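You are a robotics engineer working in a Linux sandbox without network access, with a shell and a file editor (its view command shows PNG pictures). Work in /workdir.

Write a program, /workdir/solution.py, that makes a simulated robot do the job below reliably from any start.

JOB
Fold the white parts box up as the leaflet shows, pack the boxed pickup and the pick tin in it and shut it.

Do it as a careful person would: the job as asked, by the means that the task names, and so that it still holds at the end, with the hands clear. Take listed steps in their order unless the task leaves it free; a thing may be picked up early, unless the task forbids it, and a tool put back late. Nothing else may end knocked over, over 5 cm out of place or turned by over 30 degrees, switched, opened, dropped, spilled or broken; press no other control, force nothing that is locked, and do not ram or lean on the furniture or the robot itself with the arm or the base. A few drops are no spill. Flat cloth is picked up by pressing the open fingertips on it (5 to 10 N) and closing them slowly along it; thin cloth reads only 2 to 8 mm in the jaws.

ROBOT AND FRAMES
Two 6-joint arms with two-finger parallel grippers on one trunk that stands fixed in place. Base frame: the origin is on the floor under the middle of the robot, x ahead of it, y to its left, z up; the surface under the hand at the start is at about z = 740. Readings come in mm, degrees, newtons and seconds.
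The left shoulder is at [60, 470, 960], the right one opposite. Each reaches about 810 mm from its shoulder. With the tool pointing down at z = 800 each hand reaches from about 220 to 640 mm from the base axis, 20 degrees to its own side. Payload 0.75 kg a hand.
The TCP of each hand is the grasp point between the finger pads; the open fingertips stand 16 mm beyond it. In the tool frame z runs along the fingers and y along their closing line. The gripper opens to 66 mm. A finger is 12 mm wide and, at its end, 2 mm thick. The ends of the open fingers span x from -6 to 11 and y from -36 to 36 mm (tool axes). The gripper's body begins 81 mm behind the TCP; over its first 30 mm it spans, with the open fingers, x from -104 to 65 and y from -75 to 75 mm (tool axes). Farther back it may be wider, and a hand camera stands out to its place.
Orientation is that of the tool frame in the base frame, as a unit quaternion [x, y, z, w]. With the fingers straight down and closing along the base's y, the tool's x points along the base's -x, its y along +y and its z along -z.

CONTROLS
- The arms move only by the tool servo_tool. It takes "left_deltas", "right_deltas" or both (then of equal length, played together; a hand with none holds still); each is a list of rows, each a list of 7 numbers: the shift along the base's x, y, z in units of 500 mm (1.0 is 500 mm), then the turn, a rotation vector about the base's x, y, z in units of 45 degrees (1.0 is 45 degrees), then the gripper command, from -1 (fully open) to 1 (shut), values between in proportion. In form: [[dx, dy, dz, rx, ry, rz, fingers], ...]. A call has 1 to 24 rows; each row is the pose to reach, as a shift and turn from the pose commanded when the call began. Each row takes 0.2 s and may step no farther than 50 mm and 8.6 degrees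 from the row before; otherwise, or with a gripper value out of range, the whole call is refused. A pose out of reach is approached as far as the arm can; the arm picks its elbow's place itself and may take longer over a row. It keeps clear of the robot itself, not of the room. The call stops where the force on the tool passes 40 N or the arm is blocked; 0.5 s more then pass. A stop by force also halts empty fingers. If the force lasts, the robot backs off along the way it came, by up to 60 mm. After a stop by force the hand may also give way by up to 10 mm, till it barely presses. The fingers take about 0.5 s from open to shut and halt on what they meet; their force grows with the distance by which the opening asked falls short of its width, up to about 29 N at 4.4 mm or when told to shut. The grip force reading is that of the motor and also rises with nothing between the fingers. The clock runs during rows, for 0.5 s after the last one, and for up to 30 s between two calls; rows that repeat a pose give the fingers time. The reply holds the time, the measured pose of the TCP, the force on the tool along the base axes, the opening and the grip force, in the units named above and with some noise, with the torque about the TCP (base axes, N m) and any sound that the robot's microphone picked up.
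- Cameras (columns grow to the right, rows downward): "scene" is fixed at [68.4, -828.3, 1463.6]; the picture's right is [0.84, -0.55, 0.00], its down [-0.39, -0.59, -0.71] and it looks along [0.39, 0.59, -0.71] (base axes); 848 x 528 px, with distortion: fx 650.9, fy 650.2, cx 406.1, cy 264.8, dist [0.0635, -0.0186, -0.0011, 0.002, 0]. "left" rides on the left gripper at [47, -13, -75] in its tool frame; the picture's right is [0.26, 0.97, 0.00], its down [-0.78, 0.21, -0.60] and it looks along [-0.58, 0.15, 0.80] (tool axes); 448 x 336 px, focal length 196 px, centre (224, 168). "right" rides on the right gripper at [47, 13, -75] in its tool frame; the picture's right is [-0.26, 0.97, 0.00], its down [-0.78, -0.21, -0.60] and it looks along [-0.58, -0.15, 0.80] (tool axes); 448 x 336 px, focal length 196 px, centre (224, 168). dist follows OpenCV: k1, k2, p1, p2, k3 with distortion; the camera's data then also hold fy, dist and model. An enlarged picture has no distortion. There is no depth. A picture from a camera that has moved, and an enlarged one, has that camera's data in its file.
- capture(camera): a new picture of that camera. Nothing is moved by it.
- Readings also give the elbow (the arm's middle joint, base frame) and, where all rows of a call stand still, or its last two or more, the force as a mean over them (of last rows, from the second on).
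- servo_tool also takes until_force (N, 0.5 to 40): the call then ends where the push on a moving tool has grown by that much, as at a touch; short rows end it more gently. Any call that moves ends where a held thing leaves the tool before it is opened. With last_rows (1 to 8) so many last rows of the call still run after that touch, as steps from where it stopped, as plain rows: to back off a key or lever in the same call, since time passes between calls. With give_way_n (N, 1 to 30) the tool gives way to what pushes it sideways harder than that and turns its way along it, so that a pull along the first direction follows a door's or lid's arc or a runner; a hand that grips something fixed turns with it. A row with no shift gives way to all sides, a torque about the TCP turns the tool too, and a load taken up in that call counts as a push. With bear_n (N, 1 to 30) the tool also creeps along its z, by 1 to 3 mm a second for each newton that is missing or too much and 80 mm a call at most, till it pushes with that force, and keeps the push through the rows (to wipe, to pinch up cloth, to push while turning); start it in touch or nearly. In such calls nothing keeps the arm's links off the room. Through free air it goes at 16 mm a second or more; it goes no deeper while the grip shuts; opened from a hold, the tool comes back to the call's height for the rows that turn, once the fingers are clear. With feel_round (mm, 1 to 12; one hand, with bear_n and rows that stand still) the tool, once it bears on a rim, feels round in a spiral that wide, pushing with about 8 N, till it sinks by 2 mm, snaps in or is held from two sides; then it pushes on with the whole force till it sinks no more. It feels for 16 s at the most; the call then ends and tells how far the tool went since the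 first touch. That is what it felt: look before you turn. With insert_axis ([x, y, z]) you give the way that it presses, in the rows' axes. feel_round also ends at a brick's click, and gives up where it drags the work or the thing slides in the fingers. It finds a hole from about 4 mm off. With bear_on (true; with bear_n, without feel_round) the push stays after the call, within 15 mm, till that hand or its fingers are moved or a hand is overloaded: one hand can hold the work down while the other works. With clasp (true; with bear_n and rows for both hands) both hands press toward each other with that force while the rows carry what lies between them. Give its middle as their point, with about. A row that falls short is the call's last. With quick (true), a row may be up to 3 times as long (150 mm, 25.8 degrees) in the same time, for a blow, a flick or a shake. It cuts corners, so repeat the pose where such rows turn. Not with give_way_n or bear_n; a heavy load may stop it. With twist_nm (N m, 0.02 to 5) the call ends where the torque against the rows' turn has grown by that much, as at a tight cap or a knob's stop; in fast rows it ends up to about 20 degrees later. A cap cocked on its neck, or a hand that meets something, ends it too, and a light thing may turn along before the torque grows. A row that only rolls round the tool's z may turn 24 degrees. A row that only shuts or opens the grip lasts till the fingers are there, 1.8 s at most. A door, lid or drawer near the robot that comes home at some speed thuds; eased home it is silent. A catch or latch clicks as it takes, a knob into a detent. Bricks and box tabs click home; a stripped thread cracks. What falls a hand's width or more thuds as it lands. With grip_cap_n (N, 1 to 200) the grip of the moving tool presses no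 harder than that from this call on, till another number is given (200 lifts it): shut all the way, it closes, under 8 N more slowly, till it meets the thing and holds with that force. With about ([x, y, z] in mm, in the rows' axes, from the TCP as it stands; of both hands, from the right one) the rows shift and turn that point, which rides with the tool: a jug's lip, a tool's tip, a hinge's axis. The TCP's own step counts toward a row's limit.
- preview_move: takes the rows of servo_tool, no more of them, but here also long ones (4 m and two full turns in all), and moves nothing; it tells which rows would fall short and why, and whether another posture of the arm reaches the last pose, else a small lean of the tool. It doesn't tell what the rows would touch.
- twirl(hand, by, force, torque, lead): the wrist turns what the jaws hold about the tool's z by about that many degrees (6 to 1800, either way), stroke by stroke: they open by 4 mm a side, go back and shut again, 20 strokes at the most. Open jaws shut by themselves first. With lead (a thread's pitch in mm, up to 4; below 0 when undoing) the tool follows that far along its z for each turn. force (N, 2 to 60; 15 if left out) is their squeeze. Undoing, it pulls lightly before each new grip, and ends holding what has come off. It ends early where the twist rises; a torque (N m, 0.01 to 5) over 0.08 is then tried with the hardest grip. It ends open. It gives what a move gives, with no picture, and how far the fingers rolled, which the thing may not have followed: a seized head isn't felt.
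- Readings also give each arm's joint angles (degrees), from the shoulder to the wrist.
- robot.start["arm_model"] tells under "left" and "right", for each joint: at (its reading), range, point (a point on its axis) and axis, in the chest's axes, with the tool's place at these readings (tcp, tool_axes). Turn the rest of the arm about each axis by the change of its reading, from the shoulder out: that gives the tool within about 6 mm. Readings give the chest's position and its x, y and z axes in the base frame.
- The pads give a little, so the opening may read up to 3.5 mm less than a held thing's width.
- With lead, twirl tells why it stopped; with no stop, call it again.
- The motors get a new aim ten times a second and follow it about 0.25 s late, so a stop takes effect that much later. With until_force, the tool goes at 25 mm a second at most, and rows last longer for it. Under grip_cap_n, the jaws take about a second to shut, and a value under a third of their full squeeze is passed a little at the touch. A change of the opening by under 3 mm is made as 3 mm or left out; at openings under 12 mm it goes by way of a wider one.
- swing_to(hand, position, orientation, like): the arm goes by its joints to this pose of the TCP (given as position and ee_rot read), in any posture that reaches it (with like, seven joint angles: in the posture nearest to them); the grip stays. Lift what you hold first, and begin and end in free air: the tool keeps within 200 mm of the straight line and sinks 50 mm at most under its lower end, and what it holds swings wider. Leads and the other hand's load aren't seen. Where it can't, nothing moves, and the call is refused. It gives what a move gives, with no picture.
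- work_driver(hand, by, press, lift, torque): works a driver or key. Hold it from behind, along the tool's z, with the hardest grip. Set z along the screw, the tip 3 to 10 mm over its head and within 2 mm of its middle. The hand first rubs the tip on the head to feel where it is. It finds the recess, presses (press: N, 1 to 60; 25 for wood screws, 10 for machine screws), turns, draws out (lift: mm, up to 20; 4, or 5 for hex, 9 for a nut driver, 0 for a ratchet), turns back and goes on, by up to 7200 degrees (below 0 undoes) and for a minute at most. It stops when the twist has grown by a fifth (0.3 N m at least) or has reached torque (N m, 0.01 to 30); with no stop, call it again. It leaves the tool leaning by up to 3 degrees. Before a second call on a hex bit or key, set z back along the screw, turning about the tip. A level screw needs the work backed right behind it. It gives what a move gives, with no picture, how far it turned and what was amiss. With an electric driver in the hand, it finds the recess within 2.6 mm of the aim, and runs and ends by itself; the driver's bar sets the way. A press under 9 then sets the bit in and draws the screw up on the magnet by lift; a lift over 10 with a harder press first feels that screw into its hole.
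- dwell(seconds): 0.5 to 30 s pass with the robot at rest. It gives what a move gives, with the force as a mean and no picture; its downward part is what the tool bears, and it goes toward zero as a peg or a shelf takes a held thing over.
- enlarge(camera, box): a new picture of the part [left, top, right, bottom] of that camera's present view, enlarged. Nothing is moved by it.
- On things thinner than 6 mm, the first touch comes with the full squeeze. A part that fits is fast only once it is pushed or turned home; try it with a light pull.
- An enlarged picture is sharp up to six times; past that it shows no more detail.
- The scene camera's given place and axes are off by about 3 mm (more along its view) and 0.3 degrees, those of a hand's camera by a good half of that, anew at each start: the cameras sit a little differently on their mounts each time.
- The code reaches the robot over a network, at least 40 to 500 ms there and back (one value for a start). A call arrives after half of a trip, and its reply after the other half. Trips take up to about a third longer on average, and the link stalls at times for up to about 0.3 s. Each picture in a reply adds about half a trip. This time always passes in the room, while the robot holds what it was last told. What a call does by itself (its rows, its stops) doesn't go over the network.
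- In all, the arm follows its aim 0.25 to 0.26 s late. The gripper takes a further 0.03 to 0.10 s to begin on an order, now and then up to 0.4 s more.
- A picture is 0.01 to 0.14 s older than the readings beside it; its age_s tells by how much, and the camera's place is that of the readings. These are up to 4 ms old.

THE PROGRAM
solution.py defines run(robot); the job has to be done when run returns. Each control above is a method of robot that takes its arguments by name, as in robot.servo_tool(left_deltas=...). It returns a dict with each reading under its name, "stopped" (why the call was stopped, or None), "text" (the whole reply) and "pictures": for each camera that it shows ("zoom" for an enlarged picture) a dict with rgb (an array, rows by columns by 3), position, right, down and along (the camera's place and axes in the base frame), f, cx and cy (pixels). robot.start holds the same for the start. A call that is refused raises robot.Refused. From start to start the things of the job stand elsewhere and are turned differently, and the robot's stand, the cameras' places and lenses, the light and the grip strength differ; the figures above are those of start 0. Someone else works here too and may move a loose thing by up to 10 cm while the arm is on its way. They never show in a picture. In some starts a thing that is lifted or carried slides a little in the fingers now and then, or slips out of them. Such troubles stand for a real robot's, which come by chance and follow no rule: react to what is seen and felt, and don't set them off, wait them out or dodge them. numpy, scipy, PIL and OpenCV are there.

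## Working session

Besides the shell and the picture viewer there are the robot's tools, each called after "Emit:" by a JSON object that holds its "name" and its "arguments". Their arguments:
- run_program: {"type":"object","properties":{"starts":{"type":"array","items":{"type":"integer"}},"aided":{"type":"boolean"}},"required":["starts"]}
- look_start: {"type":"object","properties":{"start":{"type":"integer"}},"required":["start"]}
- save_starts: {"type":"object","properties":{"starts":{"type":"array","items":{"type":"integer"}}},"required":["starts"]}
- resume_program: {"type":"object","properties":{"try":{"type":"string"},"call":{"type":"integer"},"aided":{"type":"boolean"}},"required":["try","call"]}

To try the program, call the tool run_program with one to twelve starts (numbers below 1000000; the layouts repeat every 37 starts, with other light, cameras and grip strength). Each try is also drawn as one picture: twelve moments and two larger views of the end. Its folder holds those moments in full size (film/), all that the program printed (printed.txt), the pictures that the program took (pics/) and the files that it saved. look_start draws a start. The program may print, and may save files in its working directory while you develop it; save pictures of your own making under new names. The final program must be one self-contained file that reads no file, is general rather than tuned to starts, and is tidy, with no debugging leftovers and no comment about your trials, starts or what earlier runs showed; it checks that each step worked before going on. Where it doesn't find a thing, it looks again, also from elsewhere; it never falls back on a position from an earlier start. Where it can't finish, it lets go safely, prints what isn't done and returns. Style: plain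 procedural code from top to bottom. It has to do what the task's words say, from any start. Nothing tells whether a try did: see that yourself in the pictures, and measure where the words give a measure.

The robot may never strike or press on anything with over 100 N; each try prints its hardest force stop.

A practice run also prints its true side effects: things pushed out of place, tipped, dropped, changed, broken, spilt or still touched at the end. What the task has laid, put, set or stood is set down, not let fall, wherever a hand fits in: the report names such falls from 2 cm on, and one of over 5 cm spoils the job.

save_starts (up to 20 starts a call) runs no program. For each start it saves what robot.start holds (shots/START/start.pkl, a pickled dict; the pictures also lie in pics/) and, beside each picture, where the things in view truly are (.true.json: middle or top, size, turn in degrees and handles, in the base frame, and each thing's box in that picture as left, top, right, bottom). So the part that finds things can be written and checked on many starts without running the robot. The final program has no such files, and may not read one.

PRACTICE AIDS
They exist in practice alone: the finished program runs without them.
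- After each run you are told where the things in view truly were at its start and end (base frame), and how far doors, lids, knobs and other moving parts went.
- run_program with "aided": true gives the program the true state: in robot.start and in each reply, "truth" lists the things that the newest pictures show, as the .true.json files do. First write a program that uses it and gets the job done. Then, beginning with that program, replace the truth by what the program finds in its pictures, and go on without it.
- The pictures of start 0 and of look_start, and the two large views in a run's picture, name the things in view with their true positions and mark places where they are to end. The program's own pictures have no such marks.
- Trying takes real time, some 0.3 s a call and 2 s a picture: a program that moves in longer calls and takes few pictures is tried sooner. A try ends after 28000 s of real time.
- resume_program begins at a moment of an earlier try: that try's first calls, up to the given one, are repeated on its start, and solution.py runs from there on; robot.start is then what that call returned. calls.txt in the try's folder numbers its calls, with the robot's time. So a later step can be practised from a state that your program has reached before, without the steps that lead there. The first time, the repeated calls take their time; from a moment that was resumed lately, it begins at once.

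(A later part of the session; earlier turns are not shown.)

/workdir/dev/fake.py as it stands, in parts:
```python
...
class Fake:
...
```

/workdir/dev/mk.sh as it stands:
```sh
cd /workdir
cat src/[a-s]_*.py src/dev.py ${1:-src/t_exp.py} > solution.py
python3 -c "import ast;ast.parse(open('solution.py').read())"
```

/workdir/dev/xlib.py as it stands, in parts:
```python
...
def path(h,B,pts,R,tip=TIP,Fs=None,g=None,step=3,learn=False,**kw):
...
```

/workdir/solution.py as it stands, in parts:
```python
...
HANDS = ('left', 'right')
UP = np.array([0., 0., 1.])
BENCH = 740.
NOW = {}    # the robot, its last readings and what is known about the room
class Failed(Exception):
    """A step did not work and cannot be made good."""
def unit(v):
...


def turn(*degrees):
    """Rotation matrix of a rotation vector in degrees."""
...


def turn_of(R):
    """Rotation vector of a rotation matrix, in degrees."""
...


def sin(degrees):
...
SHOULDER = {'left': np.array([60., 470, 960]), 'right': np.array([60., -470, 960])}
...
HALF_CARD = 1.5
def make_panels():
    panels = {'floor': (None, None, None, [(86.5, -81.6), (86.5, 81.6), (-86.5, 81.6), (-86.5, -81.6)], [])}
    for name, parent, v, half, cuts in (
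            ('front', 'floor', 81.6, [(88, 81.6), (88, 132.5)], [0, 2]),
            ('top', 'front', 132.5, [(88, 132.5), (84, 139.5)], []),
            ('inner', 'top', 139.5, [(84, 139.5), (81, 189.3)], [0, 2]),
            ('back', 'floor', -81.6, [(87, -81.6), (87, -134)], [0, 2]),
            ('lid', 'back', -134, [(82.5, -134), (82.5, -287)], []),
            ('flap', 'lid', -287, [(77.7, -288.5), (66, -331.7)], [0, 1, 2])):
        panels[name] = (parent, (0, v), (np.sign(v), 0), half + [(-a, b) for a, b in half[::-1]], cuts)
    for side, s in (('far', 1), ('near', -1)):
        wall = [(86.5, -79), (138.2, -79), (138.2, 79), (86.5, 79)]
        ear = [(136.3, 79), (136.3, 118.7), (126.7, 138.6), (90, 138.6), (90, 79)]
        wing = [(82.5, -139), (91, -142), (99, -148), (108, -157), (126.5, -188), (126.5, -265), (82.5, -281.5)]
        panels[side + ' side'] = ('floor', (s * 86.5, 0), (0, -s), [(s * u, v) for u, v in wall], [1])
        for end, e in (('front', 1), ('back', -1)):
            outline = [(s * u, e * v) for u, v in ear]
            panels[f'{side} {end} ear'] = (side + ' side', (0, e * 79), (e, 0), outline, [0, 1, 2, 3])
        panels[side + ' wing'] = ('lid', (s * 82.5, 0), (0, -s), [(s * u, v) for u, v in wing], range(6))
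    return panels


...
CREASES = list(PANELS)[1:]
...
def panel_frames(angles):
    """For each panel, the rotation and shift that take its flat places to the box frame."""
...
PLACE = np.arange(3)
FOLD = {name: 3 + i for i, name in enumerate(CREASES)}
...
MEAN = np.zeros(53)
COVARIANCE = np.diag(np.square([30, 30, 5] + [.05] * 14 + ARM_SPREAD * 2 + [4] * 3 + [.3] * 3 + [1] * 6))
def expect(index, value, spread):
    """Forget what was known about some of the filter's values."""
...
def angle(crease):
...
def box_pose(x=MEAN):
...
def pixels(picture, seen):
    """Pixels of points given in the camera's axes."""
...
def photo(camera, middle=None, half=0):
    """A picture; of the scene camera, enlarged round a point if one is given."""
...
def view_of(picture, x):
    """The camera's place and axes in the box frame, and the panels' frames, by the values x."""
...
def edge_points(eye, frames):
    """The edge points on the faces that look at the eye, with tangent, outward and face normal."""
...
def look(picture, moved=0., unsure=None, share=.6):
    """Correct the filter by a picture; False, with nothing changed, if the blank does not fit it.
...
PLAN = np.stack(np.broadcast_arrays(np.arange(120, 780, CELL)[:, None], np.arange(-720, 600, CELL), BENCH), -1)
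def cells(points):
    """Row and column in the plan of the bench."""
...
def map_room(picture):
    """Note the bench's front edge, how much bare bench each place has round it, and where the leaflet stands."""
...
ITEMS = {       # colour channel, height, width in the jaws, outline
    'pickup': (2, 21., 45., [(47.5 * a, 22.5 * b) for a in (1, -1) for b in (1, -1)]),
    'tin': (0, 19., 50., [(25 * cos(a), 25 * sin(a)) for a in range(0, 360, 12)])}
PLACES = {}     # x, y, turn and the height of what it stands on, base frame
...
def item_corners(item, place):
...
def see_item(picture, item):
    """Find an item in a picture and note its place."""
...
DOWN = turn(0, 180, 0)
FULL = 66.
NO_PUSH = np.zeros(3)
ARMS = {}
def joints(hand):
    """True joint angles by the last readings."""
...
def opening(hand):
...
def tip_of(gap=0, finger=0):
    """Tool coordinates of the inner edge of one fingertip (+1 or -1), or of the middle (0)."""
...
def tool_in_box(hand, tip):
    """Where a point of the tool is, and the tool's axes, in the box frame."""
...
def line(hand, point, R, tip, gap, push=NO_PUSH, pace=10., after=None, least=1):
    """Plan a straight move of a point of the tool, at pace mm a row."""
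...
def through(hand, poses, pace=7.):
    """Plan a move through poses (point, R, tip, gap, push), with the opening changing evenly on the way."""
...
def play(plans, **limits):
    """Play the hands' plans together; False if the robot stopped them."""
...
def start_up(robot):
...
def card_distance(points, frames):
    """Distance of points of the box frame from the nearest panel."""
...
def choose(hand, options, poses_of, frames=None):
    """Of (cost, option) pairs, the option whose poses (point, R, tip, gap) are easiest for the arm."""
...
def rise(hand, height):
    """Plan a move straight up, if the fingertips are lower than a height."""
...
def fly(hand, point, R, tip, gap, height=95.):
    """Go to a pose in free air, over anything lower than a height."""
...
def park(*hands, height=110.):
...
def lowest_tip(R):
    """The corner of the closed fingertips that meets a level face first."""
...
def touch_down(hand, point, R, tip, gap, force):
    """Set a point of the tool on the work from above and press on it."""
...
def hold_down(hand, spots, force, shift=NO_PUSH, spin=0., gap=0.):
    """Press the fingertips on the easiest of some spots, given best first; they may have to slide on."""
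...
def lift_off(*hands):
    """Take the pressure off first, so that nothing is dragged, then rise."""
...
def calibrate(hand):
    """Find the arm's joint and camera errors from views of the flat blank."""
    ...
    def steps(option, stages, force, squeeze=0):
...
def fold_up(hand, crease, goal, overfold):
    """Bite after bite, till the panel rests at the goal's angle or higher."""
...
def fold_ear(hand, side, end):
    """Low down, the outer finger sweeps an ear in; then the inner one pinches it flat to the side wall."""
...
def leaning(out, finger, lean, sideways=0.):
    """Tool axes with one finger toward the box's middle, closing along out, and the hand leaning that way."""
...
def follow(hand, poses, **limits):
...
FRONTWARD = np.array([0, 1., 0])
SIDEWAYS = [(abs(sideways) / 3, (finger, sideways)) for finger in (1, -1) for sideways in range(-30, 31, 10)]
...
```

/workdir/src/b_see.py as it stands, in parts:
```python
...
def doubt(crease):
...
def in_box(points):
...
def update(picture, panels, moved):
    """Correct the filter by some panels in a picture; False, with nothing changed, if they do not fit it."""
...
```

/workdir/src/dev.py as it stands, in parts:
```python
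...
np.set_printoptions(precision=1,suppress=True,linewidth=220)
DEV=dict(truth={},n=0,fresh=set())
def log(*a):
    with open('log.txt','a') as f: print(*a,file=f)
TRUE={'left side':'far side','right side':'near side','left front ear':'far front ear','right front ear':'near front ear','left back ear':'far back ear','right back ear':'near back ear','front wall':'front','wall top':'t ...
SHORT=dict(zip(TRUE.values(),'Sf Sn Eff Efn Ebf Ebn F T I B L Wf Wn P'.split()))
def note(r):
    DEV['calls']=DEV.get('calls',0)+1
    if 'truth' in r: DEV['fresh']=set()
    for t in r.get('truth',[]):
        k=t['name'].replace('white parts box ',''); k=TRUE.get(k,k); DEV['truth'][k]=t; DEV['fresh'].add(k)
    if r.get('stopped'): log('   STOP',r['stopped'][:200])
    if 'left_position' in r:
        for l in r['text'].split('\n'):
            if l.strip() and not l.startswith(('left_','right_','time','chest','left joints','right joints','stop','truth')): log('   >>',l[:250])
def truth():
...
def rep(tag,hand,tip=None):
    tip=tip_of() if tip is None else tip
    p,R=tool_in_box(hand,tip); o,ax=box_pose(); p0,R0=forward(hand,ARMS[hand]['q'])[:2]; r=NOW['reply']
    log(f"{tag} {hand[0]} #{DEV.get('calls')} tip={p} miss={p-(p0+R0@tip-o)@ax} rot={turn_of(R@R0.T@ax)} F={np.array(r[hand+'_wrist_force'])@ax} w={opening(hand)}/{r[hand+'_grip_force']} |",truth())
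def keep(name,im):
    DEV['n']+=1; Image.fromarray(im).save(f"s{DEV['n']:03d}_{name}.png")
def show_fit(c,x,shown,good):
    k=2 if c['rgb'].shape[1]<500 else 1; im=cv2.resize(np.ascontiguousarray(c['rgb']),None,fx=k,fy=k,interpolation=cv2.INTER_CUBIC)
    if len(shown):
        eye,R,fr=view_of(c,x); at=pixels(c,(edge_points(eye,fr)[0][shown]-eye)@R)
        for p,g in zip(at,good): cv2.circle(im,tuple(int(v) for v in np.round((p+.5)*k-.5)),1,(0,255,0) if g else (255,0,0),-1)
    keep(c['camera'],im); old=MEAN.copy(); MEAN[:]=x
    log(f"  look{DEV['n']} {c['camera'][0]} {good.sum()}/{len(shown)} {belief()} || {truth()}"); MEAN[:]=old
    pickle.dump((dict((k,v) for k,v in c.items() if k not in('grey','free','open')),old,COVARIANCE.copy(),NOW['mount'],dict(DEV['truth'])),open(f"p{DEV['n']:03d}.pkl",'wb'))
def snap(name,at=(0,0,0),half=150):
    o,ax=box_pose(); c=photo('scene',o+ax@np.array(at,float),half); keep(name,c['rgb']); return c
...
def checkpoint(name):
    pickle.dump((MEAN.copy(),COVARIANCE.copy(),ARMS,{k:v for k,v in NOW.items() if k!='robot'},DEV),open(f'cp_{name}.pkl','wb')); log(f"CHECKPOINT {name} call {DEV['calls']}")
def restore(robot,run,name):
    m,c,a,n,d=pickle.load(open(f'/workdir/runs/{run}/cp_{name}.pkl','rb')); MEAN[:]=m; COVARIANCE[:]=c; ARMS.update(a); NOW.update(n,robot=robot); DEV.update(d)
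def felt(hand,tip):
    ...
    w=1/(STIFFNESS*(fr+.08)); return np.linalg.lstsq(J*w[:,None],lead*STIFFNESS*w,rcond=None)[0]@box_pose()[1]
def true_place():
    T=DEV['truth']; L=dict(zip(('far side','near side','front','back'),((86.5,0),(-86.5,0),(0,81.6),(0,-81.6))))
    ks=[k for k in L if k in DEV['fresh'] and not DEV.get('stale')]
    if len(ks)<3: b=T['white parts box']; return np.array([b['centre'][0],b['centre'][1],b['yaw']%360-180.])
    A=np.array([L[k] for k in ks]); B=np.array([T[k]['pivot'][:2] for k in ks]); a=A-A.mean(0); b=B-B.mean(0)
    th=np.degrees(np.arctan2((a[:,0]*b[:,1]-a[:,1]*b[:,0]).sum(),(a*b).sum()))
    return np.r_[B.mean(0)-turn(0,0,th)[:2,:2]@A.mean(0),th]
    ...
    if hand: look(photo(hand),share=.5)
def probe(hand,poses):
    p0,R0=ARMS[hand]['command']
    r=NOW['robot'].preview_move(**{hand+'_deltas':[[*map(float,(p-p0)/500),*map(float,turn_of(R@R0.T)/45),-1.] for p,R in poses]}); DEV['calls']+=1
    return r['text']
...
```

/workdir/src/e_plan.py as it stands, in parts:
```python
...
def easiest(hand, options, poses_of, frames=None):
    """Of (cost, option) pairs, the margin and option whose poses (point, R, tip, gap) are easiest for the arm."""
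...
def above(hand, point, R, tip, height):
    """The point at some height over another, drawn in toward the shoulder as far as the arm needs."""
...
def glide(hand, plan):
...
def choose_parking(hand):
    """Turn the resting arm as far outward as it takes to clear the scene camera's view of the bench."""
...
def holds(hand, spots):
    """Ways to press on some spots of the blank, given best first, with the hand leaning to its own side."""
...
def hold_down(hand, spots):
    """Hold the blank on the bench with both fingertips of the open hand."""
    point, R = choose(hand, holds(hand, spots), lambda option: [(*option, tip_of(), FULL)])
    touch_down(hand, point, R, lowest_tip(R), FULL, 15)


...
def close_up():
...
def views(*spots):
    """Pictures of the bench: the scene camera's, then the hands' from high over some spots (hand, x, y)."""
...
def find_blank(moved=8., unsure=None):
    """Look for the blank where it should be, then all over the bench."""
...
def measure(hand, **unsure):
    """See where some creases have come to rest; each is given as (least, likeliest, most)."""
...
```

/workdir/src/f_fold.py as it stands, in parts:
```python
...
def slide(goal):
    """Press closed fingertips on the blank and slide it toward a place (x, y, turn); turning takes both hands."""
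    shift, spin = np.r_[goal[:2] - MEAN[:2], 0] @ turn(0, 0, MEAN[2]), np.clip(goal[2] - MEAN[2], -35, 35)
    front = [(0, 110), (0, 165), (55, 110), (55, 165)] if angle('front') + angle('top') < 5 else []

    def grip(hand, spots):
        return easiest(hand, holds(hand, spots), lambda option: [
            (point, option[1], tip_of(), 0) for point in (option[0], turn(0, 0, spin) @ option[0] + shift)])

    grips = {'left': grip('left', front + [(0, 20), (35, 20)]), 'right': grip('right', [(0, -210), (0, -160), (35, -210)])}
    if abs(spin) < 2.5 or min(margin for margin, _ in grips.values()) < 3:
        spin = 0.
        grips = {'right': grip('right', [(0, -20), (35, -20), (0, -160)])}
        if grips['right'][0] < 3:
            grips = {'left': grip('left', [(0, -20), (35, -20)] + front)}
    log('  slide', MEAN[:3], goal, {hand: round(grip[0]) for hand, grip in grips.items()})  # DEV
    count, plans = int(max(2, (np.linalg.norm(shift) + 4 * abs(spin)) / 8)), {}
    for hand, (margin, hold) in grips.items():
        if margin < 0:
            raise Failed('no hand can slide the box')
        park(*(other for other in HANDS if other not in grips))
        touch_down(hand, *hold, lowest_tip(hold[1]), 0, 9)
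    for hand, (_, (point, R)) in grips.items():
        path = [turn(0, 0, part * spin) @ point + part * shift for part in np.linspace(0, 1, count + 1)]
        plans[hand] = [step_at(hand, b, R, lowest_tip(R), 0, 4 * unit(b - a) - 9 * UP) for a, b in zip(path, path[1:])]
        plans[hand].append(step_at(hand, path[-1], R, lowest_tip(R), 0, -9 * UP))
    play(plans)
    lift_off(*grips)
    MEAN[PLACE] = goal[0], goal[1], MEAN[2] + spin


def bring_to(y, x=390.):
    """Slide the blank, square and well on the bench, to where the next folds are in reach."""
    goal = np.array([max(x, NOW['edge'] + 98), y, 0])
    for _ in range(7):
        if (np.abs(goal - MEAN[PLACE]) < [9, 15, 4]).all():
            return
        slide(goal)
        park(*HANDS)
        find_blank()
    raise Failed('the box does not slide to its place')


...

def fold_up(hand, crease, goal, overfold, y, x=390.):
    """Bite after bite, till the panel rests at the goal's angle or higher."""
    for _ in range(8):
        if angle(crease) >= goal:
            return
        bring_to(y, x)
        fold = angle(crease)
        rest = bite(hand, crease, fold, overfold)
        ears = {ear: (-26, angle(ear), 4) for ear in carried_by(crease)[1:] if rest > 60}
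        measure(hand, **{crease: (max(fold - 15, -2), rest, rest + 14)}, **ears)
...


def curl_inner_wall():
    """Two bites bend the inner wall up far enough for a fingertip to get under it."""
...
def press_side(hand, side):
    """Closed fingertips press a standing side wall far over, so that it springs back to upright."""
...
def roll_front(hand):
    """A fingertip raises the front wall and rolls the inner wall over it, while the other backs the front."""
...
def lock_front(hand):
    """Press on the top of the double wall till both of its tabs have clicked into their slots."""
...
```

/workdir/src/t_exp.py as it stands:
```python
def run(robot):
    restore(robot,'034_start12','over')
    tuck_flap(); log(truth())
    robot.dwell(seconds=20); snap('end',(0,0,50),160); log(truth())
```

```bash
cd /workdir/src; cat > g_pack.py <<'E'
# ---------------------------------------------------------------- moving the things to pack

def find_item(item):
    for picture in views(('left', 380, 200), ('left', 450, 20), ('left', 330, 330)):
        if see_item(picture, item):
            return
    raise Failed(f'the {item} is nowhere to be seen')


def grasp(place, lean, gap, up=0.):
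    """The left hand's pose for an item at a place; the jaws close across the place's direction."""
    point = in_box([place[0], place[1], place[3] + 12.5 + 4 * abs(sin(lean)) + up])
    return point, turn(0, 0, place[2] - MEAN[2]) @ turn(0, lean, 0) @ DOWN, tip_of() - [0, 0, 7], gap


def room_round(item, place, points):
    """The least room, from all but the item itself, at some points (along, across, up) of a place."""
    points = np.array(points, float) @ turn(0, 0, place[2]).T + place[[0, 1, 3]]
    room = np.minimum(NOW['room'][cells(points)], card_distance(in_box(points), panel_frames(MEAN[3:17]))).min()
    for other in set(PLACES) - {item}:
        outline = cv2.convexHull(np.float32(item_corners(other, PLACES[other])[:, :2]))
        room = min(room, *(-cv2.pointPolygonTest(outline, tuple(point[:2]), True) for point in points))
    return room


def finger_room(item, place):
    return room_round(item, place, [(0, side * across, up) for side in (1, -1) for across, up in ((37, 18), (45, 30))])


def plan_carry(item, goals):
    """The lean of the hand, its direction at the item and the place, of some (cost, place), that go best together."""
    x, y, spin, level = PLACES[item]
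    takes = [np.array([x, y, yaw, level]) for yaw in (range(0, 360, 20) if item == 'tin' else (spin, spin + 180))]
    takes = [(max(0, 16 - finger_room(item, take)) + abs((take[2] + 230) % 360 - 180) / 90, take) for take in takes]
    goals = [(cost, place + [0, 0, half, 0]) for cost, place in goals for half in (0, 180)]
    plans = []
    for lean in (0, 12, -12, 24, -24, 36, -36):
        (first, take), (second, goal) = [easiest('left', places, lambda place: [grasp(place, lean, FULL)])
                                         for places in (takes, goals)]
        if min(first, second) > 0:
            plans.append((min(first, second, 14) - abs(lean) / 4 + min(finger_room(item, take), 12), lean, take, goal))
    if not plans:
        raise Failed(f'the {item} is out of reach')
    log(f'  carry {item}', max(plans, key=lambda plan: plan[0]))  # DEV
    return max(plans, key=lambda plan: plan[0])[1:]


def spot_item(item, place, lean):
    """Look at an item from over a place, and from beside that if it glares or a finger hides it."""
    for offset, up in (((0, 0), 70), ((-30, 25), 90), ((-45, -20), 120)):
        point, R, tip, gap = grasp(place + [*offset, 0, 0], lean, FULL, up)
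        fly('left', above('left', point, R, tip, 0), R, tip, gap)
        if see_item(photo('left'), item):
            return
    find_item(item)


def carry(item, goals):
    """Take an item from above and set it down at one of some (cost, place)."""
    width = ITEMS[item][2]
    for _ in range(4):
        lean, take, goal = plan_carry(item, goals)
        spot_item(item, take, lean)
        if np.linalg.norm(PLACES[item][:2] - take[:2]) < 20:
            break
    take[[0, 1, 3]] = PLACES[item][[0, 1, 3]]
    take[2] += (PLACES[item][2] - take[2] + 90) % 180 - 90 if item == 'pickup' else 0
    inside = take[3] > BENCH
    gap = width + 10 if inside else FULL
    fly('left', *grasp(take, lean, gap, 26), height=60)
    glide('left', line('left', *grasp(take, lean, gap), pace=7))
    play({'left': line('left', *grasp(take, lean, 0), least=7)}, grip_cap_n=16)
    rep(f'took {item}', 'left', grasp(take, lean, 0)[2])  # DEV
    try:
        if abs(opening('left') - width) > 5:
            raise Failed(f'the jaws missed the {item}')
        set_down(take, goal, lean, width)
    except Failed:
        if abs(opening('left') - width) < 5 and ARMS['left']['gap'] == 0:
            set_down(take, take, lean, width)
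        raise
    spot_item(item, goal, lean)


def set_down(take, goal, lean, width):
    """Carry what the left hand holds no higher than the walls need, lower it till it bears and let go."""
    height = 92. if angle('far side') > 5 else 48.
    point, R, tip, _ = grasp(goal, lean, 0)
    glide('left', line('left', *grasp(take, lean, 0, 20), pace=7))
    fly('left', above('left', point, R, tip, height), R, tip, 0, height)
    glide('left', line('left', point + 14 * UP, R, tip, 0, pace=12))
    if abs(opening('left') - width) > 5:
        raise Failed('the thing slipped out of the jaws')
    plan = line('left', point - UP, R, tip, 0, pace=4)
    play({'left': line('left', point - UP, R, tip, 0, -2 * UP, after=plan)})
    rep('set', 'left', tip)  # DEV
    point, R = tool_in_box('left', tip)
    play({'left': line('left', point, R, tip, width + 9, least=4)})
    play({'left': rise('left', height)})


def packed(item):
    corners = in_box(item_corners(item, PLACES[item]))
    return (np.abs(corners[:, 0]) < 76).all() and (np.abs(corners[:, 1] + 8) < 72).all() and angle('front') > 80


def in_the_way(item):
    x, y = item_corners(item, PLACES[item]).T[:2]
    x -= max(390, NOW['edge'] + 98)
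    return not packed(item) and ((y < 110) & (x < 170) | (y < 182) & (np.abs(x) < 125)).any()


def free_places(item):
    """The roomiest places, with a cost, on the bench to the left of the work."""
    body = [(along, across, 20) for along in ((-47, 0, 47) if item == 'pickup' else (-20, 20)) for across in (-22, 22)]
    places = []
    for x, y, yaw in itertools.product(range(285, 590, 15), range(212, 400, 12), (0, 90)):
        place = np.array([x, y + 25 * (yaw and item == 'pickup'), yaw, BENCH], float)
        room = min(room_round(item, place, body), finger_room(item, place), x - NOW['edge'] - 50)
        places.append((abs(y - 235) / 15 + abs(x - PLACES[item][0]) / 60 - min(room, 24), place))
    return sorted(places, key=lambda pair: pair[0])[:24]


def clear_way():
    """Stand the things to pack aside, if they lie where the blank is to be folded."""
    for _ in range(3):
        for item in ITEMS:
            find_item(item)
        blocking = [item for item in ('tin', 'pickup') if in_the_way(item)]
        if not blocking:
            return
        for item in blocking:
            carry(item, free_places(item))
    raise Failed('the things to pack stay in the way')


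def pack():
    """The pickup goes along the front wall and the tin behind it."""
    for item, spots in (('pickup', [(0, 19, 0)]), ('tin', [(0, -40, 90), (-22, -40, 90), (22, -40, 90)])):
        find_item(item)
        if not packed(item):
            bring_to(LID_WORK)
            origin, axes = box_pose()
            places = [np.r_[(origin + axes @ [u, v, 0])[:2], MEAN[2] + yaw, BENCH + 2 * HALF_CARD] for u, v, yaw in spots]
            goals = [(max(0, 8 - finger_room(item, place)), place) for place in places]
            if np.linalg.norm(PLACES[item][:2] - SHOULDER['left'][:2]) > 620:
                carry(item, free_places(item))
            carry(item, goals)
        if not packed(item):
            raise Failed(f'the {item} is not in the box')


E
cat > h_lid.py <<'E'
# ---------------------------------------------------------------- shutting the lid

def frames_with(**folds):
    """The panels' frames with some creases at other angles than now."""
    return panel_frames([folds.get(crease, angle(crease)) for crease in CREASES])


def hold_front_wall(hand):
    """Closed fingertips press on the top of the front wall, leaning away from the lid's path."""
    point = np.array([0, 77.5, 54.5])
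    R = choose(hand, [(cost, leaning(FRONTWARD, finger, 42, sideways)) for cost, (finger, sideways) in SIDEWAYS],
               lambda R: [(point, R, tip_of(), 0)])
    touch_down(hand, point, R, lowest_tip(R), 0, 12)
    follow(hand, [(point, R, lowest_tip(R), 0, -15 * UP - 2.5 * FRONTWARD)])


def raise_lid(hand):
    """Take the flap by its faces and swing the lid up, far enough for it to stay off the bench."""
    fold, back, lid = angle('flap'), angle('back'), angle('lid')

    def pose(option, part, gap, away=0.):
        swing = back + lid + part * (147 - fold - back - lid)
        axes, shift = frames_with(back=.6 * swing, lid=.4 * swing, flap=fold - 12 * part)['flap']
        R = leaning(-FRONTWARD, option[0], 90 - (swing + fold - 12 * part), option[1])
        return axes @ [0, -303 - away, 0] + shift, R, tip_of(), gap, NO_PUSH

    option = choose(hand, SIDEWAYS, lambda option: [pose(option, part, 30)[:4] for part in (0, .25, .5, .75, 1)])
    fly(hand, *pose(option, 0, 36, 40)[:4], check=True)
    follow(hand, [pose(option, 0, 36), pose(option, 0, 0)], grip_cap_n=14)
    if play({hand: through(hand, [pose(option, part, 0) for part in np.r_[1:7, 5:1:-1] / 6], 10)}):
        play({hand: through(hand, [pose(option, 1 / 3, 40)], 10)})
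    point, R = tool_in_box(hand, tip_of())
    play({hand: line(hand, above(hand, point - 70 * R[:, 2], R, tip_of(), 0), R, tip_of(), 40, pace=14)})
    measure(hand, back=(-2, 25, 50), lid=(-8, 4, 24), flap=(20, fold - 3, fold + 8))


def push_lid_over(hand):
    """One fingertip pushes the lid over from behind, and the other comes to back the rear wall."""
    def pose(option, back, lid, along, force=0., off=0.):
        axes, shift = frames_with(back=back, lid=lid)['lid']
        point = axes @ [0, -134 - along, -HALF_CARD] + shift - off * FRONTWARD
        across, up = point[1] + 83.1, point[2] - 30
        if back < 90:
            lean, gap = 52, np.interp(back, [45, 75], [0, FULL])
        else:
            lean, gap = min(55, np.degrees(np.arctan2(up, across))), min(FULL, np.hypot(up, across))
        return point, leaning(-FRONTWARD, option[0], lean, option[1]), tip_of(gap, option[0]), gap, force * axes[:, 2]

    now = angle('back'), angle('lid')
    stages = [(35, 18, 134, .5), (50, 22, 115, .7), (64, 25, 90, 1), (78, 28, 62, 1.3), (90, 32, 46, 2), (90, 44, 42, 2)]
    stages = [stage for stage in stages if sum(stage[:2]) > sum(now) + 10] + [(90, max(56, now[1]), 42, 2)]
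    along = min(138, stages[0][2] + 10)
    stages = [(*now, along, 0, 45), (*now, along, 0, 10)] + stages
    option = choose(hand, SIDEWAYS, lambda option: [pose(option, *stage)[:4] for stage in stages[::2] + stages[-1:]],
                    frames_with(back=90, lid=90))
    fly(hand, *pose(option, *stages[0])[:4], height=150)
    follow(hand, [pose(option, *stage) for stage in stages[1:]])
    expect([FOLD['back'], FOLD['lid']], [90.5, stages[-1][1] - 4], [1.5, 3])


def tuck_flap(hand):
    """One fingertip bends the flap under and the other bears on the lid; they bring it down and press it home."""
    def tuck(option, lid, flap, along, force=0., off=0.):
        frames = frames_with(back=90, lid=lid, flap=flap)
        axes, shift = frames['flap']
        point = axes @ [0, -287 - along, -HALF_CARD - off] + shift
        corner = axes @ [0, -287, 0] + shift - point
        across, top = unit([0, -1, 1]), -frames['lid'][0][:, 2]
        gap = max(corner @ across + 3, (corner @ top + 2.5) / (across @ top)) if flap > 100 else 34
        return point, leaning(FRONTWARD, option[0], 45, option[1]), tip_of(gap, -option[0]), gap, force * axes[:, 2]

    def press(option, lid, lean, gap, force):
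        axes, shift = frames_with(back=90, lid=lid)['lid']
        point = axes @ [0, -270, -HALF_CARD] + shift
        return point, leaning(FRONTWARD, option[0], lean, option[1]), tip_of(gap, option[0]), gap, force * axes[:, 2]

    option = choose(hand, SIDEWAYS, lambda option: [tuck(option, 54, 108, 28)[:4], tuck(option, 82, 106, 15)[:4],
                                                    press(option, 90, 20, FULL, 0)[:4]])
    lift_off(hand)
    point, R = tuck(option, 54, angle('flap'), 28, 0, 25)[:2]
    glide(hand, through(hand, [(np.array([0, 140., z]), R, tip_of(), 0, NO_PUSH) for z in (80, point[2] + 10)], 14))
    measure(hand, lid=(36, angle('lid'), 74), flap=(-10, angle('flap'), 90))
    lid, fold = angle('back') + angle('lid') - 89, angle('flap')
    if lid < 44:
        raise Failed('the lid does not go over')
    follow(hand, [tuck(option, lid, fold, 28, 0, 25)] + [tuck(option, lid, flap, 28, 2) for flap in np.linspace(fold, 108, 4)[1:]])
    follow(hand, [tuck(option, down, 106, along, 2) for down, along in ((62, 27), (70, 25), (76, 21), (82, 15)) if down > lid])
    follow(hand, [press(option, *stage) for stage in ((82, 25, 32, 1), (82, 20, FULL, 1), (86, 20, FULL, 3), (90, 20, FULL, 5))])


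def shut():
    bring_to(LID_WORK)
    hold_front_wall('left')
    for _ in range(3):
        if angle('back') + angle('lid') < 20:
            raise_lid('right')
    if angle('back') + angle('lid') < 20:
        raise Failed('the lid does not come up')
    checkpoint('raised')  # DEV
    push_lid_over('right')
    tuck_flap('left')
    expect([FOLD['back'], FOLD['lid'], FOLD['flap']], [88, 93, 87], 1.5)
    let_go()
    if not look([close_up()], 6, {'lid': (45, 96), 'flap': (-10, 100)}) or angle('back') + angle('lid') < 175:
        raise Failed('the lid does not stay shut')


E
cat > i_run.py <<'E'
# ---------------------------------------------------------------- the job

SIDE_WORK, FRONT_WORK, LID_WORK = -95., -40., 5.    # the floor's y at which each part is in reach


def survey():
    """With the arms aside, find the blank and the things to pack, and map the bench."""
    find_blank(0)
    picture = photo('scene')
    for item in ITEMS:
        see_item(picture, item)
    map_room(picture)


def get_ready():
    survey()
    for hand in HANDS:
        calibrate(hand)
    survey()


def raise_sides():
    if min(angle('far side'), angle('near side')) < 60:
        clear_way()
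    for side in ('far', 'near'):
        fold_up('right', side + ' side', 62, 147, SIDE_WORK)
    bring_to(SIDE_WORK)
    hold_down('left', [(0, 160), (0, 110)])
    for side in ('far', 'near') * 2:
        if angle(side + ' side') < 85:
            press_side('right', side)
    let_go()


def turn_ears_in():
    for end, hand, holder, y in (('back', 'right', 'left', SIDE_WORK), ('front', 'left', 'right', FRONT_WORK)):
        todo = [side for side in ('far', 'near') if angle(f'{side} {end} ear') < 86]
        if todo:
            bring_to(y)
            hold_down(holder, [(0, v * np.sign(SHOULDER[holder][1])) for v in (60, 110)])
            for side in todo:
                for _ in range(5):
                    if angle(f'{side} {end} ear') < 86:
                        fold_ear(hand, side, end)
            let_go()
        if any(angle(f'{side} {end} ear') < 86 for side in todo):
            raise Failed('an ear does not stay in')


def close_front():
    if angle('front') < 80:
        curl_inner_wall()
        bring_to(FRONT_WORK)
        hold_down('right', [(0, -50), (0, -110)])
        checkpoint('curled')  # DEV
        NOW['clicks'] = 0
        pinched = roll_front('left')
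        if not pinched:
            measure('left', front=(20, 55, 92), top=(0, 40, 92), inner=(0, 40, 110))
            raise Failed('the inner wall does not roll over')
        expect([FOLD['front'], FOLD['top'], FOLD['inner']], [90, 80, 99], [1, 4, 4])
    if not lock_front('left'):
        raise Failed('the tabs do not click home')
    square = ['front', 'top', 'inner', 'far side', 'near side', 'far front ear', 'near front ear']
    expect([FOLD[crease] for crease in square], 89.7, .3)
    let_go()


def raise_wings_and_flap():
    for wing in ('far wing', 'near wing'):
        fold_up('right', wing, 90, 168, LID_WORK)
    fold_up('right', 'flap', 50, 100, LID_WORK)


def let_go():
    """Take the pressure off, back each hand out the way its fingers point, and park it."""
    for hand in ('right', 'left'):
        point, R = tool_in_box(hand, tip_of())
        if point[2] < 150:
            if ARMS[hand]['torque'].any():
                lift_off(hand)
            point, R = tool_in_box(hand, tip_of())
            gap = min(FULL, max(ARMS[hand]['gap'], opening(hand) + 8 * (opening(hand) > 2)))
            plan = line(hand, point, R, tip_of(), gap, least=2)
            play({hand: line(hand, above(hand, point - 45 * R[:, 2] + 15 * UP, R, tip_of(), 0), R, tip_of(), gap, pace=15, after=plan)})
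        park(hand)


STEPS = (get_ready, raise_sides, turn_ears_in, close_front, raise_wings_and_flap, pack, shut)


def work(steps):
    for number, step in enumerate(steps):
        for attempt in range(4):
            try:
                log('STEP', step.__name__, attempt)  # DEV
                if attempt:
                    let_go()
                    find_blank()
                step()
                checkpoint(step.__name__)  # DEV
                break
            except Failed as trouble:
                print(f'{step.__name__}: {trouble}')
                log('FAILED', trouble)  # DEV
                if DEV.get('strict'): return  # DEV
        else:
            print('Not done:', ', '.join(step.__name__.replace('_', ' ') for step in steps[number:]))
            return


def begin(robot):
    start_up(robot)
    NOW['leaflet'] = np.full(PLAN.shape[:2], 999.)
    MEAN[PLACE] = 400, -100, 0
    for hand in HANDS:
        choose_parking(hand)


E
python3 - <<'E'
s=open('dev.py').read()
a=s.index("def show_fit"); b=s.index("def snap")
s=s[:a]+'''def overlay(c,x,shown,good):
    k=2 if c['rgb'].shape[1]<500 else 1; im=cv2.resize(np.ascontiguousarray(c['rgb']),None,fx=k,fy=k,interpolation=cv2.INTER_CUBIC)
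    if len(shown):
        eye,R,fr=view_of(c,x); at=pixels(c,(edge_points(eye,fr)[0][shown]-eye)@R)
        for p,g in zip(at,good): cv2.circle(im,tuple(int(v) for v in np.round((p+.5)*k-.5)),1,(0,255,0) if g else (255,0,0),-1)
    return im
def show_fit(c,x,shown,good,moved):
    DEV.setdefault('fits',[]).append(f"{c['camera'][0]}{good.sum()}/{len(shown)}")
    if DEV.get('offline'): DEV.setdefault('ims',[]).append((c,x.copy(),shown,good))
def keep_look(pictures,moved,unsure):
    DEV['fits']=[]; DEV['before']=MEAN.copy()
    if DEV.get('offline'): return
    DEV['n']+=1
    pickle.dump(([dict((k,v) for k,v in c.items() if k not in('grey','free','open')) for c in pictures],moved,unsure,MEAN.copy(),COVARIANCE.copy(),NOW['mount'],dict(DEV['truth']),set(DEV['seen']),{h:joints(h) for h in HANDS}),open(f"p{DEV['n']:03d}.pkl",'wb'))
def done_look(fits,unsure):
    T=DEV['truth']; errs={k:angle(k)-T[k]['now'] for k in CREASES if k in DEV['seen']}
    out=f"  look{DEV['n']} {'' if fits else 'NOFIT '}{' '.join(DEV['fits'])} "+' '.join(f"{SHORT[k]}={angle(k):.0f}~{doubt(k):.0f}"+(f"({T[k]['now']:.0f})" if k in T else '') for k in CREASES if k in unsure or abs(errs.get(k,0))>4)
    if 'white parts box' in T: out+=f" box={MEAN[:3]} off={MEAN[:3]-true_place()}"
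    bad=[k for k in errs if abs(errs[k])>5]
    if bad and fits: out+=' BAD'
    if DEV.get('assist') and not DEV.get('offline'):
        for k in bad: expect(FOLD[k],T[k]['now'],1.5)
    log(out); DEV['seen']=set()
'''+s[b:]
s=s.replace("DEV=dict(truth={},n=0,fresh=set())","DEV=dict(truth={},n=0,fresh=set(),seen=set())")
s=s.replace("DEV['truth'][k]=t; DEV['fresh'].add(k)","DEV['truth'][k]=t; DEV['fresh'].add(k); DEV['seen'].add(k)")
s=s.replace("    if 'truth' in r: DEV['fresh']=set()\n","    if 'truth' in r: DEV['fresh']=set()\n    if 'left_position' in r: DEV['seen']=set()\n")
a=s.index("def true_place"); b=s.index("def probe")
s=s[:a]+'''def true_place():
    b=DEV['truth']['white parts box']; return np.array([b['centre'][0],b['centre'][1],b['yaw']%360-180.])
'''+s[b:]
s=s.replace("ARMS,{k:v for k,v in NOW.items() if k!='robot'},DEV)","ARMS,{k:v for k,v in NOW.items() if k!='robot'},DEV,PLACES)").replace("m,c,a,n,d=pickle","m,c,a,n,d,pl=pickle").replace("DEV.update(d)","DEV.update(d); PLACES.update(pl)")
s=s.replace('''F={np.array(r[hand+'_wrist_force'])@ax} w={opening(hand)}/{r[hand+'_grip_force']} |",truth())''','''F={np.round(np.array(r[hand+'_wrist_force'])@ax).astype(int)} w={opening(hand)}/{r[hand+'_grip_force']} |",changes())''').replace(" rot={turn_of(R@R0.T@ax)}","")
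s+='''def changes():
    T=DEV['truth']; last=DEV.setdefault('last',{}); out=[]
    for k,v in SHORT.items():
        if k in T and abs(T[k]['now']-last.get(k,0))>1.5: last[k]=T[k]['now']; out.append(f"{v}={last[k]:.0f}")
    if 'white parts box' in T:
        p=np.r_[true_place(),T['white parts box']['tilt']]
        if np.abs(p-last.get('box',0)).max()>1.5: last['box']=p; out.append('box=%.0f,%.0f,%.0f t%.0f'%tuple(p))
    return ' '.join(out)
'''
open('dev.py','w').write(s)
open('t_exp.py','w').write('''def run(robot):
    DEV.update(assist=True,strict=True); note(robot.start); DEV['calls']=0
    begin(robot); work(STEPS)
''')
E
cd ..; sh dev/mk.sh; cat > dev/map.py <<'E'
exec(open('/workdir/dev/fake.py').read())
import pickle,json
from solution import *
for n in 'checkpoint rep snap log show_room'.split(): setattr(S,n,lambda *a:None)
S.DEV['offline']=True
class Got(Exception): pass
def ch(hand, options, poses_of, frames=None):
    raise Got(easiest(hand,[(0,o) for c,o in options],poses_of,frames)[0])
S.choose=ch
def m(f,*a,**k):
    try: f(*a,**k)
    except Got as g: return int(g.args[0])
def st(**k):
    MEAN[3:17]=0
    for c in CREASES:
        for n,v in k.items():
            if c.endswith(n): MEAN[FOLD[c]]=v
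    return 0
def ear(h,s,e): return min(st(side=88,ear=a) or m(fold_ear,h,s,e) for a in (-20,53))
def bt(h,c,over,**k): return min(st(**k) or m(bite,h,c,f,over) for f in (0,22,38,80)[:2 if c=='top' else 4 if 'wing' in c else 3])
B=dict(side=90,ear=93,front=90,top=90,inner=90)
def lid(f,h,**k): st(**B,wing=95,flap=58,**k); return m(f,h)
ops={'sF':lambda:bt('right','far side',147),'sN':lambda:bt('right','near side',147),'pF':lambda:st(side=75) or m(press_side,'right','far'),'pN':lambda:st(side=75) or m(press_side,'right','near'),
 'hL':lambda:m(hold_down,'left',[(0,60),(0,110)]),'ebf':lambda:ear('right','far','back'),'ebn':lambda:ear('right','near','back'),'eff':lambda:ear('left','far','front'),'efn':lambda:ear('left','near','front'),
 'top':lambda:bt('left','top',100,side=88,ear=93),'frnt':lambda:st(side=88,ear=93,top=10,inner=8) or m(roll_front,'left'),'lock':lambda:st(**B) or m(lock_front,'left'),
 'wF':lambda:bt('right','far wing',168,**B),'wN':lambda:bt('right','near wing',168,**B),'flap':lambda:bt('right','flap',100,**B),
 'hold':lambda:lid(hold_front_wall,'left'),'rais':lambda:lid(raise_lid,'right'),'push':lambda:lid(push_lid_over,'right',back=25,lid=4),'tuck':lambda:lid(tuck_flap,'left',back=90,lid=52)}
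def setup(s):
    r=Fake(); r.start=pickle.load(open(f'/workdir/shots/{s}/start.pkl','rb')); S.begin(r); pic=NOW['overview']
    b={x['name']:x for x in json.load(open(f'/workdir/shots/{s}/pics/000_scene.true.json'))['things']}['white parts box']
    MEAN[:]=0; MEAN[:3]=*b['centre'][:2],b['yaw']%360-180; map_room(pic)
    for h in HANDS: ARMS[h]['q']=ARMS[h]['parked']
if __name__=='__main__':
  print('           ',' '.join(f'{k:>4}' for k in ops))
  for s in sys.argv[1].split(','):
   setup(s)
   for cx in map(int,sys.argv[2].split(',')):
    for cy in map(int,sys.argv[3].split(',')):
        row=[]
        for k,f in ops.items(): MEAN[:3]=cx,cy,float(os.environ.get('TH',0)); row.append(f())
        print(f'{s:>2} {cx} {cy:4}',' '.join(f'{v:4d}' for v in row))
E
python3 dev/map.py 3 365,390,405 -130,-95,-40,5,40; python3 dev/map.py 1,8,16 365,390 -130,-95,-40,5
```

```text
              sF   sN   pF   pN   hL  ebf  ebn  eff  efn  top frnt lock   wF   wN flap hold rais push tuck
 3 365 -130   25    0   25   20   25   25    6   -1    7  -99   -8   25   15    7   25   25   25   25   15
 3 365  -95   24    0   25   20   25   25    7   15    7   -4   13   25   16    7   25   25   21   25   15
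 3 365  -40   16    0   25   20   25   25    7   25    7   13   25   25   19    7   25   25   13   25   15
 3 365    5    8    0   24   20   25   25    7   25    7   22   25   25   25    7   25   25  -13   25   15
 3 365   40   -1    0   19   20   25   25    7   25    7   21   25   25   25    7   25   25  -54   25   15
 3 390 -130   20   24   25   25   25   25   12  -99   22  -99   -3   25   16   22   25   25   24   25   15
 3 390  -95   15   22   25   25   25   25   10    5   25  -99    6   25   16   24   25   25   23   25   15
 3 390  -40    5   16   25   25   25   25   13   25   20   13   17   25   20   25   25   25   10   25   15
 3 390    5    1   11   18   25   25   25   17   25   16   19   25   25   25   25   25   25   -5   25   15
 3 390   40   -2    9   17   25   25   25   20   25   13   23   25   25   25   25   25   25  -48   25   15
 3 405 -130   20   22   25   25   25   25   13  -99   21  -99  -31   25   16   24   25   25   25   25   15
 3 405  -95   11   21   25   25   25   25   11   -2   25  -99    0   25   16   25   25   25   24   25   15
 3 405  -40    4   17   25   25   25   25   14   20   22   13   19   25   20   25   25   25    7   25   15
 3 405    5  -16   13   20   25   25   25   18   25   17   20   25   25   25   25   25   25    0   25   15
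 3 405   40  -99    4   10   25   25   20   22   25   14   24   25   25   24   25   25   25  -45   25   15
              sF   sN   pF   pN   hL  ebf  ebn  eff  efn  top frnt lock   wF   wN flap hold rais push tuck
 1 365 -130   11    0   25   20   25   13    6   -1    7  -99   -8   25    8    7   25   25   25   25   15
 1 365  -95   14    0   25   20   25   15    7   15    7   -4   13   25   10    7   25   25   21   25   15
 1 365  -40   16    0   25   20   25   18    7   25    7   13   25   25   14    7   25   25   13   25   15
 1 365    5    8    0   24   20   25   21    7   25    7   22   25   25   16    7   25   25  -13   25   15
 1 390 -130  -15   24   18   25   25  -14   12  -99   22  -99   -3   25  -18   22   25   25   24   25   15
 1 390  -95  -15   22   21   25   25  -12   10    5   25  -99    6   25  -15   24   25   25   23   25   15
 1 390  -40  -12   16   21   25   25   -9   13   25   20   13   17   25  -12   25   25   25   10   25   15
 1 390    5   -7   11   18   25   25   -6   17   25   16   19   25   25   -9   25   25   25   -5   25   15
 8 365 -130   25    0   25   20   25   25    6   -1    7  -99   -8   25   15    7   25   25   25   25   15
 8 365  -95   24    0   25   20   25   25    7   15    7   -4   13   25   16    7   25   25   21   25   15
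 8 365  -40   16    0   25   20   25   25    7   25    7   13   25   25   19    7   25   25   13   25   15
 8 365    5    8    0   24   20   25   25    7   25    7   22   25   25   25    7   25   25  -13   25   15
 8 390 -130   20   24   25   25   25   21   12  -99   22  -99   -3   25   11   22   25   25   24   25   15
 8 390  -95   15   22   25   25   25   25   10    5   25  -99    6   25   16   24   25   25   23   25   15
 8 390  -40    5   16   25   25   25   25   13   25   20   13   17   25   20   25   25   25   10   25   15
 8 390    5    1   11   18   25   25   25   17   25   16   19   25   25   25   25   25   25   -5   25   15
16 365 -130   25    0   25   20   25   25    6   -1    7  -99   -8   25   15    7   25   25   25   25   15
16 365  -95   24    0   25   20   25   25    7   15    7   -4   13   25   16    7   25   25   21   25   15
16 365  -40   16    0   25   20   25   25    7   25    7   13   25   25   19    7   25   25   13   25   15
16 365    5    8    0   24   20   25   25    7   25    7   22   25   25   25    7   25   25  -13   25   15
16 390 -130   14   24   25   25   25   25   12  -99   22  -99   -3   25   16   22   25   25   24   25   15
16 390  -95   14   22   25   25   25   25   10    5   25  -99    6   25   16   24   25   25   23   25   15
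16 390  -40    5   16   25   25   25   25   13   25   20   13   17   25   20   25   25   25   10   25   15
16 390    5    1   11   18   25   25   25   17   25   16   19   25   25   25   25   25   25   -5   25   15
```

```bash
cd /workdir/src; python3 - <<'E'
s=open('f_fold.py').read()
s=s.replace('''def bring_to(y, x=390.):
    """Slide the blank, square and well on the bench, to where the next folds are in reach."""
    goal = np.array([max(x, NOW['edge'] + 98), y, 0])
    for _ in range(7):
        if (np.abs(goal - MEAN[PLACE]) < [9, 15, 4]).all():
            return
        slide(goal)
''','''def work_x(panel=''):
    """The floor's x for work on a panel: well on the bench, and for the far ones well off the leaflet."""
    room = NOW['leaflet'][cells([(540, y) for y in range(-280, 80, 20)])].min() if panel.startswith('far') else 99
    return max(392 - np.clip(50 - room, 0, 36), NOW['edge'] + 98)


def bring_to(y, panel=''):
    """Slide the blank, square to the bench, to where a panel is in reach."""
    goal = np.array([work_x(panel), y, 0])
    for _ in range(7):
        if (np.abs(goal - MEAN[PLACE]) < [10, 15, 4]).all():
            return
        let_go()
        slide(goal)
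''')
s=s.replace("def fold_up(hand, crease, goal, overfold, y, x=390.):","def fold_up(hand, crease, goal, overfold, y):").replace("bring_to(y, x)","bring_to(y, crease)")
s=s.replace('''    front = [(0, 110), (0, 165), (55, 110), (55, 165)] if angle('front') + angle('top') < 5 else []
''','''    front = [(0, 110), (0, 165), (55, 110), (55, 165)] if angle('front') + angle('top') < 2 else []
    empty = not any(packed(item) for item in PLACES)
''')
s=s.replace("grip('left', front + [(0, 20), (35, 20)])","grip('left', front + [(0, 20), (35, 20)] * empty)").replace("grip('right', [(0, -20), (35, -20), (0, -160)])","grip('right', [(0, -20), (35, -20)] * empty + [(0, -160), (0, -210)])").replace("grip('left', [(0, -20), (35, -20)] + front)","grip('left', [(0, -20), (35, -20)] * empty + front)")
s=s.replace("        park(*(other for other in HANDS if other not in grips))\n","")
open('f_fold.py','w').write(s)
s=open('e_plan.py').read()
s=s.replace('''    point, R = choose(hand, holds(hand, spots), lambda option: [(*option, tip_of(), FULL)])
    touch_down(hand, point, R, lowest_tip(R), FULL, 15)
''','''    if not ARMS[hand]['torque'].any():
        park(HANDS[hand == 'left'])
        point, R = choose(hand, holds(hand, spots), lambda option: [(*option, tip_of(), FULL)])
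        touch_down(hand, point, R, lowest_tip(R), FULL, 15)
''')
open('e_plan.py','w').write(s)
s=open('g_pack.py').read()
s=s.replace("x -= max(390, NOW['edge'] + 98)","x -= work_x()").replace("bring_to(LID_WORK)","bring_to(PACKING)")
open('g_pack.py','w').write(s)
s=open('i_run.py').read()
s=s.replace("SIDE_WORK, FRONT_WORK, LID_WORK = -95., -40., 5.  ","SIDE_WORK, FRONT_WORK, PACKING, LID_WORK = -95., -35., 10., -55.  ")
a=s.index("    bring_to(SIDE_WORK)\n    hold_down"); b=s.index("def close_front")
s=s[:a]+'''    for side in ('far', 'near') * 2:
        if angle(side + ' side') < 85:
            bring_to(SIDE_WORK)
            hold_down('left', [(0, 160), (0, 110)])
            press_side('right', side)
    let_go()


def turn_ears_in():
    for end, hand, holder, y in (('back', 'right', 'left', SIDE_WORK), ('front', 'left', 'right', FRONT_WORK)):
        for side in ('near', 'far') if end == 'back' else ('far', 'near'):
            ear = f'{side} {end} ear'
            for _ in range(5):
                if angle(ear) < 86:
                    bring_to(y, ear)
                    hold_down(holder, [(0, v * np.sign(SHOULDER[holder][1])) for v in (60, 110)])
                    fold_ear(hand, side, end)
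            if angle(ear) < 86:
                raise Failed(f'the {ear} does not stay in')
        let_go()


'''+s[b:]
s=s.replace("90, 168, LID_WORK","90, 168, FRONT_WORK").replace("50, 100, LID_WORK","50, 100, FRONT_WORK")
open('i_run.py','w').write(s)
open('t_exp.py','w').write('''def run(robot):
    DEV.update(assist=True,strict=True); note(robot.start); DEV['calls']=0
    begin(robot); work(STEPS)
''')
E
cd ..; sh dev/mk.sh; cat > dev/lg.sh <<'E'
# usage: lg.sh RUN [grep -v pattern] [from-pattern] [width]
d=$(ls -d /workdir/runs/${1}*); cat $d/log.txt | sed -n "/${3:-.}/,\$p" | sed 's/np.float64//g; s/  */ /g; s/\[ /[/g' | grep -Ev "${2:-XXXX}" | cut -c1-${4:-190}
E
python3 -m pyflakes solution.py 2>/dev/null | head
```

```text
(no output)
```

Emit:
{"name": "run_program", "arguments": {"starts": [4], "aided": true}}

```text
start 4: the program ran to its end; ended at 931 s after 405 calls; force stops 0; side effects: none; picture: runs/037_start4/film.png
truly, at the start (base frame, mm): white parts box middle [328.0, -105.0, 741.0], turned 172.0 degrees; boxed pickup middle [554.0, 213.0, 750.0], turned -171.0 degrees; white parts box inside top [328.0, -107.0, 743.0], turned 172.0 degrees; pick tin middle [377.0, 276.0, 749.0], turned -58.0 degrees; white parts box inner wall middle [351.0, 58.0, 741.0], turned to -0.0 degrees (shut 90.0, open 0.0); white parts box left side middle [439.0, -121.0, 741.0], turned to 0.0 degrees (shut 90.0, open 0.0); white parts box front wall middle [343.0, 1.0, 741.0], turned to -0.0 degrees (shut 90.0, open 0.0); white parts box back wall middle [312.0, -212.0, 741.0], turned to -0.0 degrees (shut 90.0, open 0.0); green power plug middle [433.0, 388.0, 745.0], turned -90.0 degrees; white parts box right side middle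 [217.0, -89.0, 741.0], turned to -0.0 degrees (shut 90.0, open 0.0); white parts box wall top middle [347.0, 29.0, 741.0], turned to -0.0 degrees (shut 90.0, open 0.0); white parts box left front ear middle [454.0, -15.0, 741.0], turned to -0.0 degrees (shut 90.0, open 0.0); white parts box left back ear middle [423.0, -227.0, 741.0], turned to 0.0 degrees (shut 90.0, open 0.0); green power lead middle [340.0, 421.0, 743.0]; white parts box right front ear middle [232.0, 17.0, 741.0], turned to -0.0 degrees (shut 90.0, open 0.0); white parts box right back ear middle [202.0, -195.0, 741.0], turned to 0.0 degrees (shut 90.0, open 0.0)
truly, at the end (base frame, mm): white parts box middle [398.0, -29.0, 741.0], turned 178.0 degrees; boxed pickup middle [554.0, 213.0, 750.0], turned -171.0 degrees; white parts box inside top [398.0, -31.0, 743.0], turned 178.0 degrees; pick tin middle [377.0, 276.0, 749.0], turned -58.0 degrees; white parts box back wall middle [394.0, -136.0, 741.0], turned to -0.0 degrees (shut 90.0, open 0.0); white parts box left back ear middle [453.0, -107.0, 768.0], turned to 94.4 degrees (shut 90.0, open 0.0); white parts box inner wall middle [401.0, 64.0, 795.0], turned to 77.5 degrees (shut 90.0, open 0.0); white parts box right front ear middle [342.0, 49.0, 768.0], turned to 94.5 degrees (shut 90.0, open 0.0); white parts box right back ear middle [336.0, -104.0, 768.0], turned to 91.8 degrees (shut 90.0, open 0.0); white parts box wall top middle [402.0, 87.0, 783.0], turned to 33.1 degrees (shut 90.0, open 0.0); white parts box front wall middle [401.0, 69.0, 761.0], turned to 48.5 degrees (shut 90.0, open 0.0); white parts box right side middle [310.0, -26.0, 767.0], turned to 87.0 degrees (shut 90.0, open 0.0); white parts box left side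 middle [485.0, -32.0, 767.0], turned to 88.8 degrees (shut 90.0, open 0.0); white parts box lid middle [390.0, -238.0, 741.0], turned to -0.0 degrees (shut 90.0, open 0.0); white parts box left lid wing middle [491.0, -245.0, 742.0], turned to 0.2 degrees (shut 90.0, open 0.0); white parts box right lid wing middle [288.0, -238.0, 742.0], turned to 0.1 degrees (shut 90.0, open 0.0)
truly, parts that move: white parts box inner wall turns from 90 (shut) to 0 (open) degrees: -0 at the start, -0.1 to 131.6 on the way, 77.5 at the end; white parts box left side turns from 90 (shut) to 0 (open) degrees: 0 at the start, 0 to 151.9 on the way, 88.8 at the end; white parts box front wall turns from 90 (shut) to 0 (open) degrees: -0 at the start, -0.2 to 90.6 on the way, 48.5 at the end; white parts box back wall turns from 90 (shut) to 0 (open) degrees: -0 at the start, -1.1 to 0.5 on the way, -0 at the end; white parts box right side turns from 90 (shut) to 0 (open) degrees: -0 at the start, -0 to 150.9 on the way, 87 at the end; white parts box wall top turns from 90 (shut) to 0 (open) degrees: -0 at the start, -0 to 58.6 on the way, 33.1 at the end; white parts box left front ear turns from 90 (shut) to 0 (open) degrees: -0 at the start, -36.9 to 172 on the way, 91.6 at the end; white parts box left back ear turns from 90 (shut) to 0 (open) degrees: 0 at the start, -37.3 to 172 on the way, 94.4 at the end
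close_front: the tabs do not click home
```

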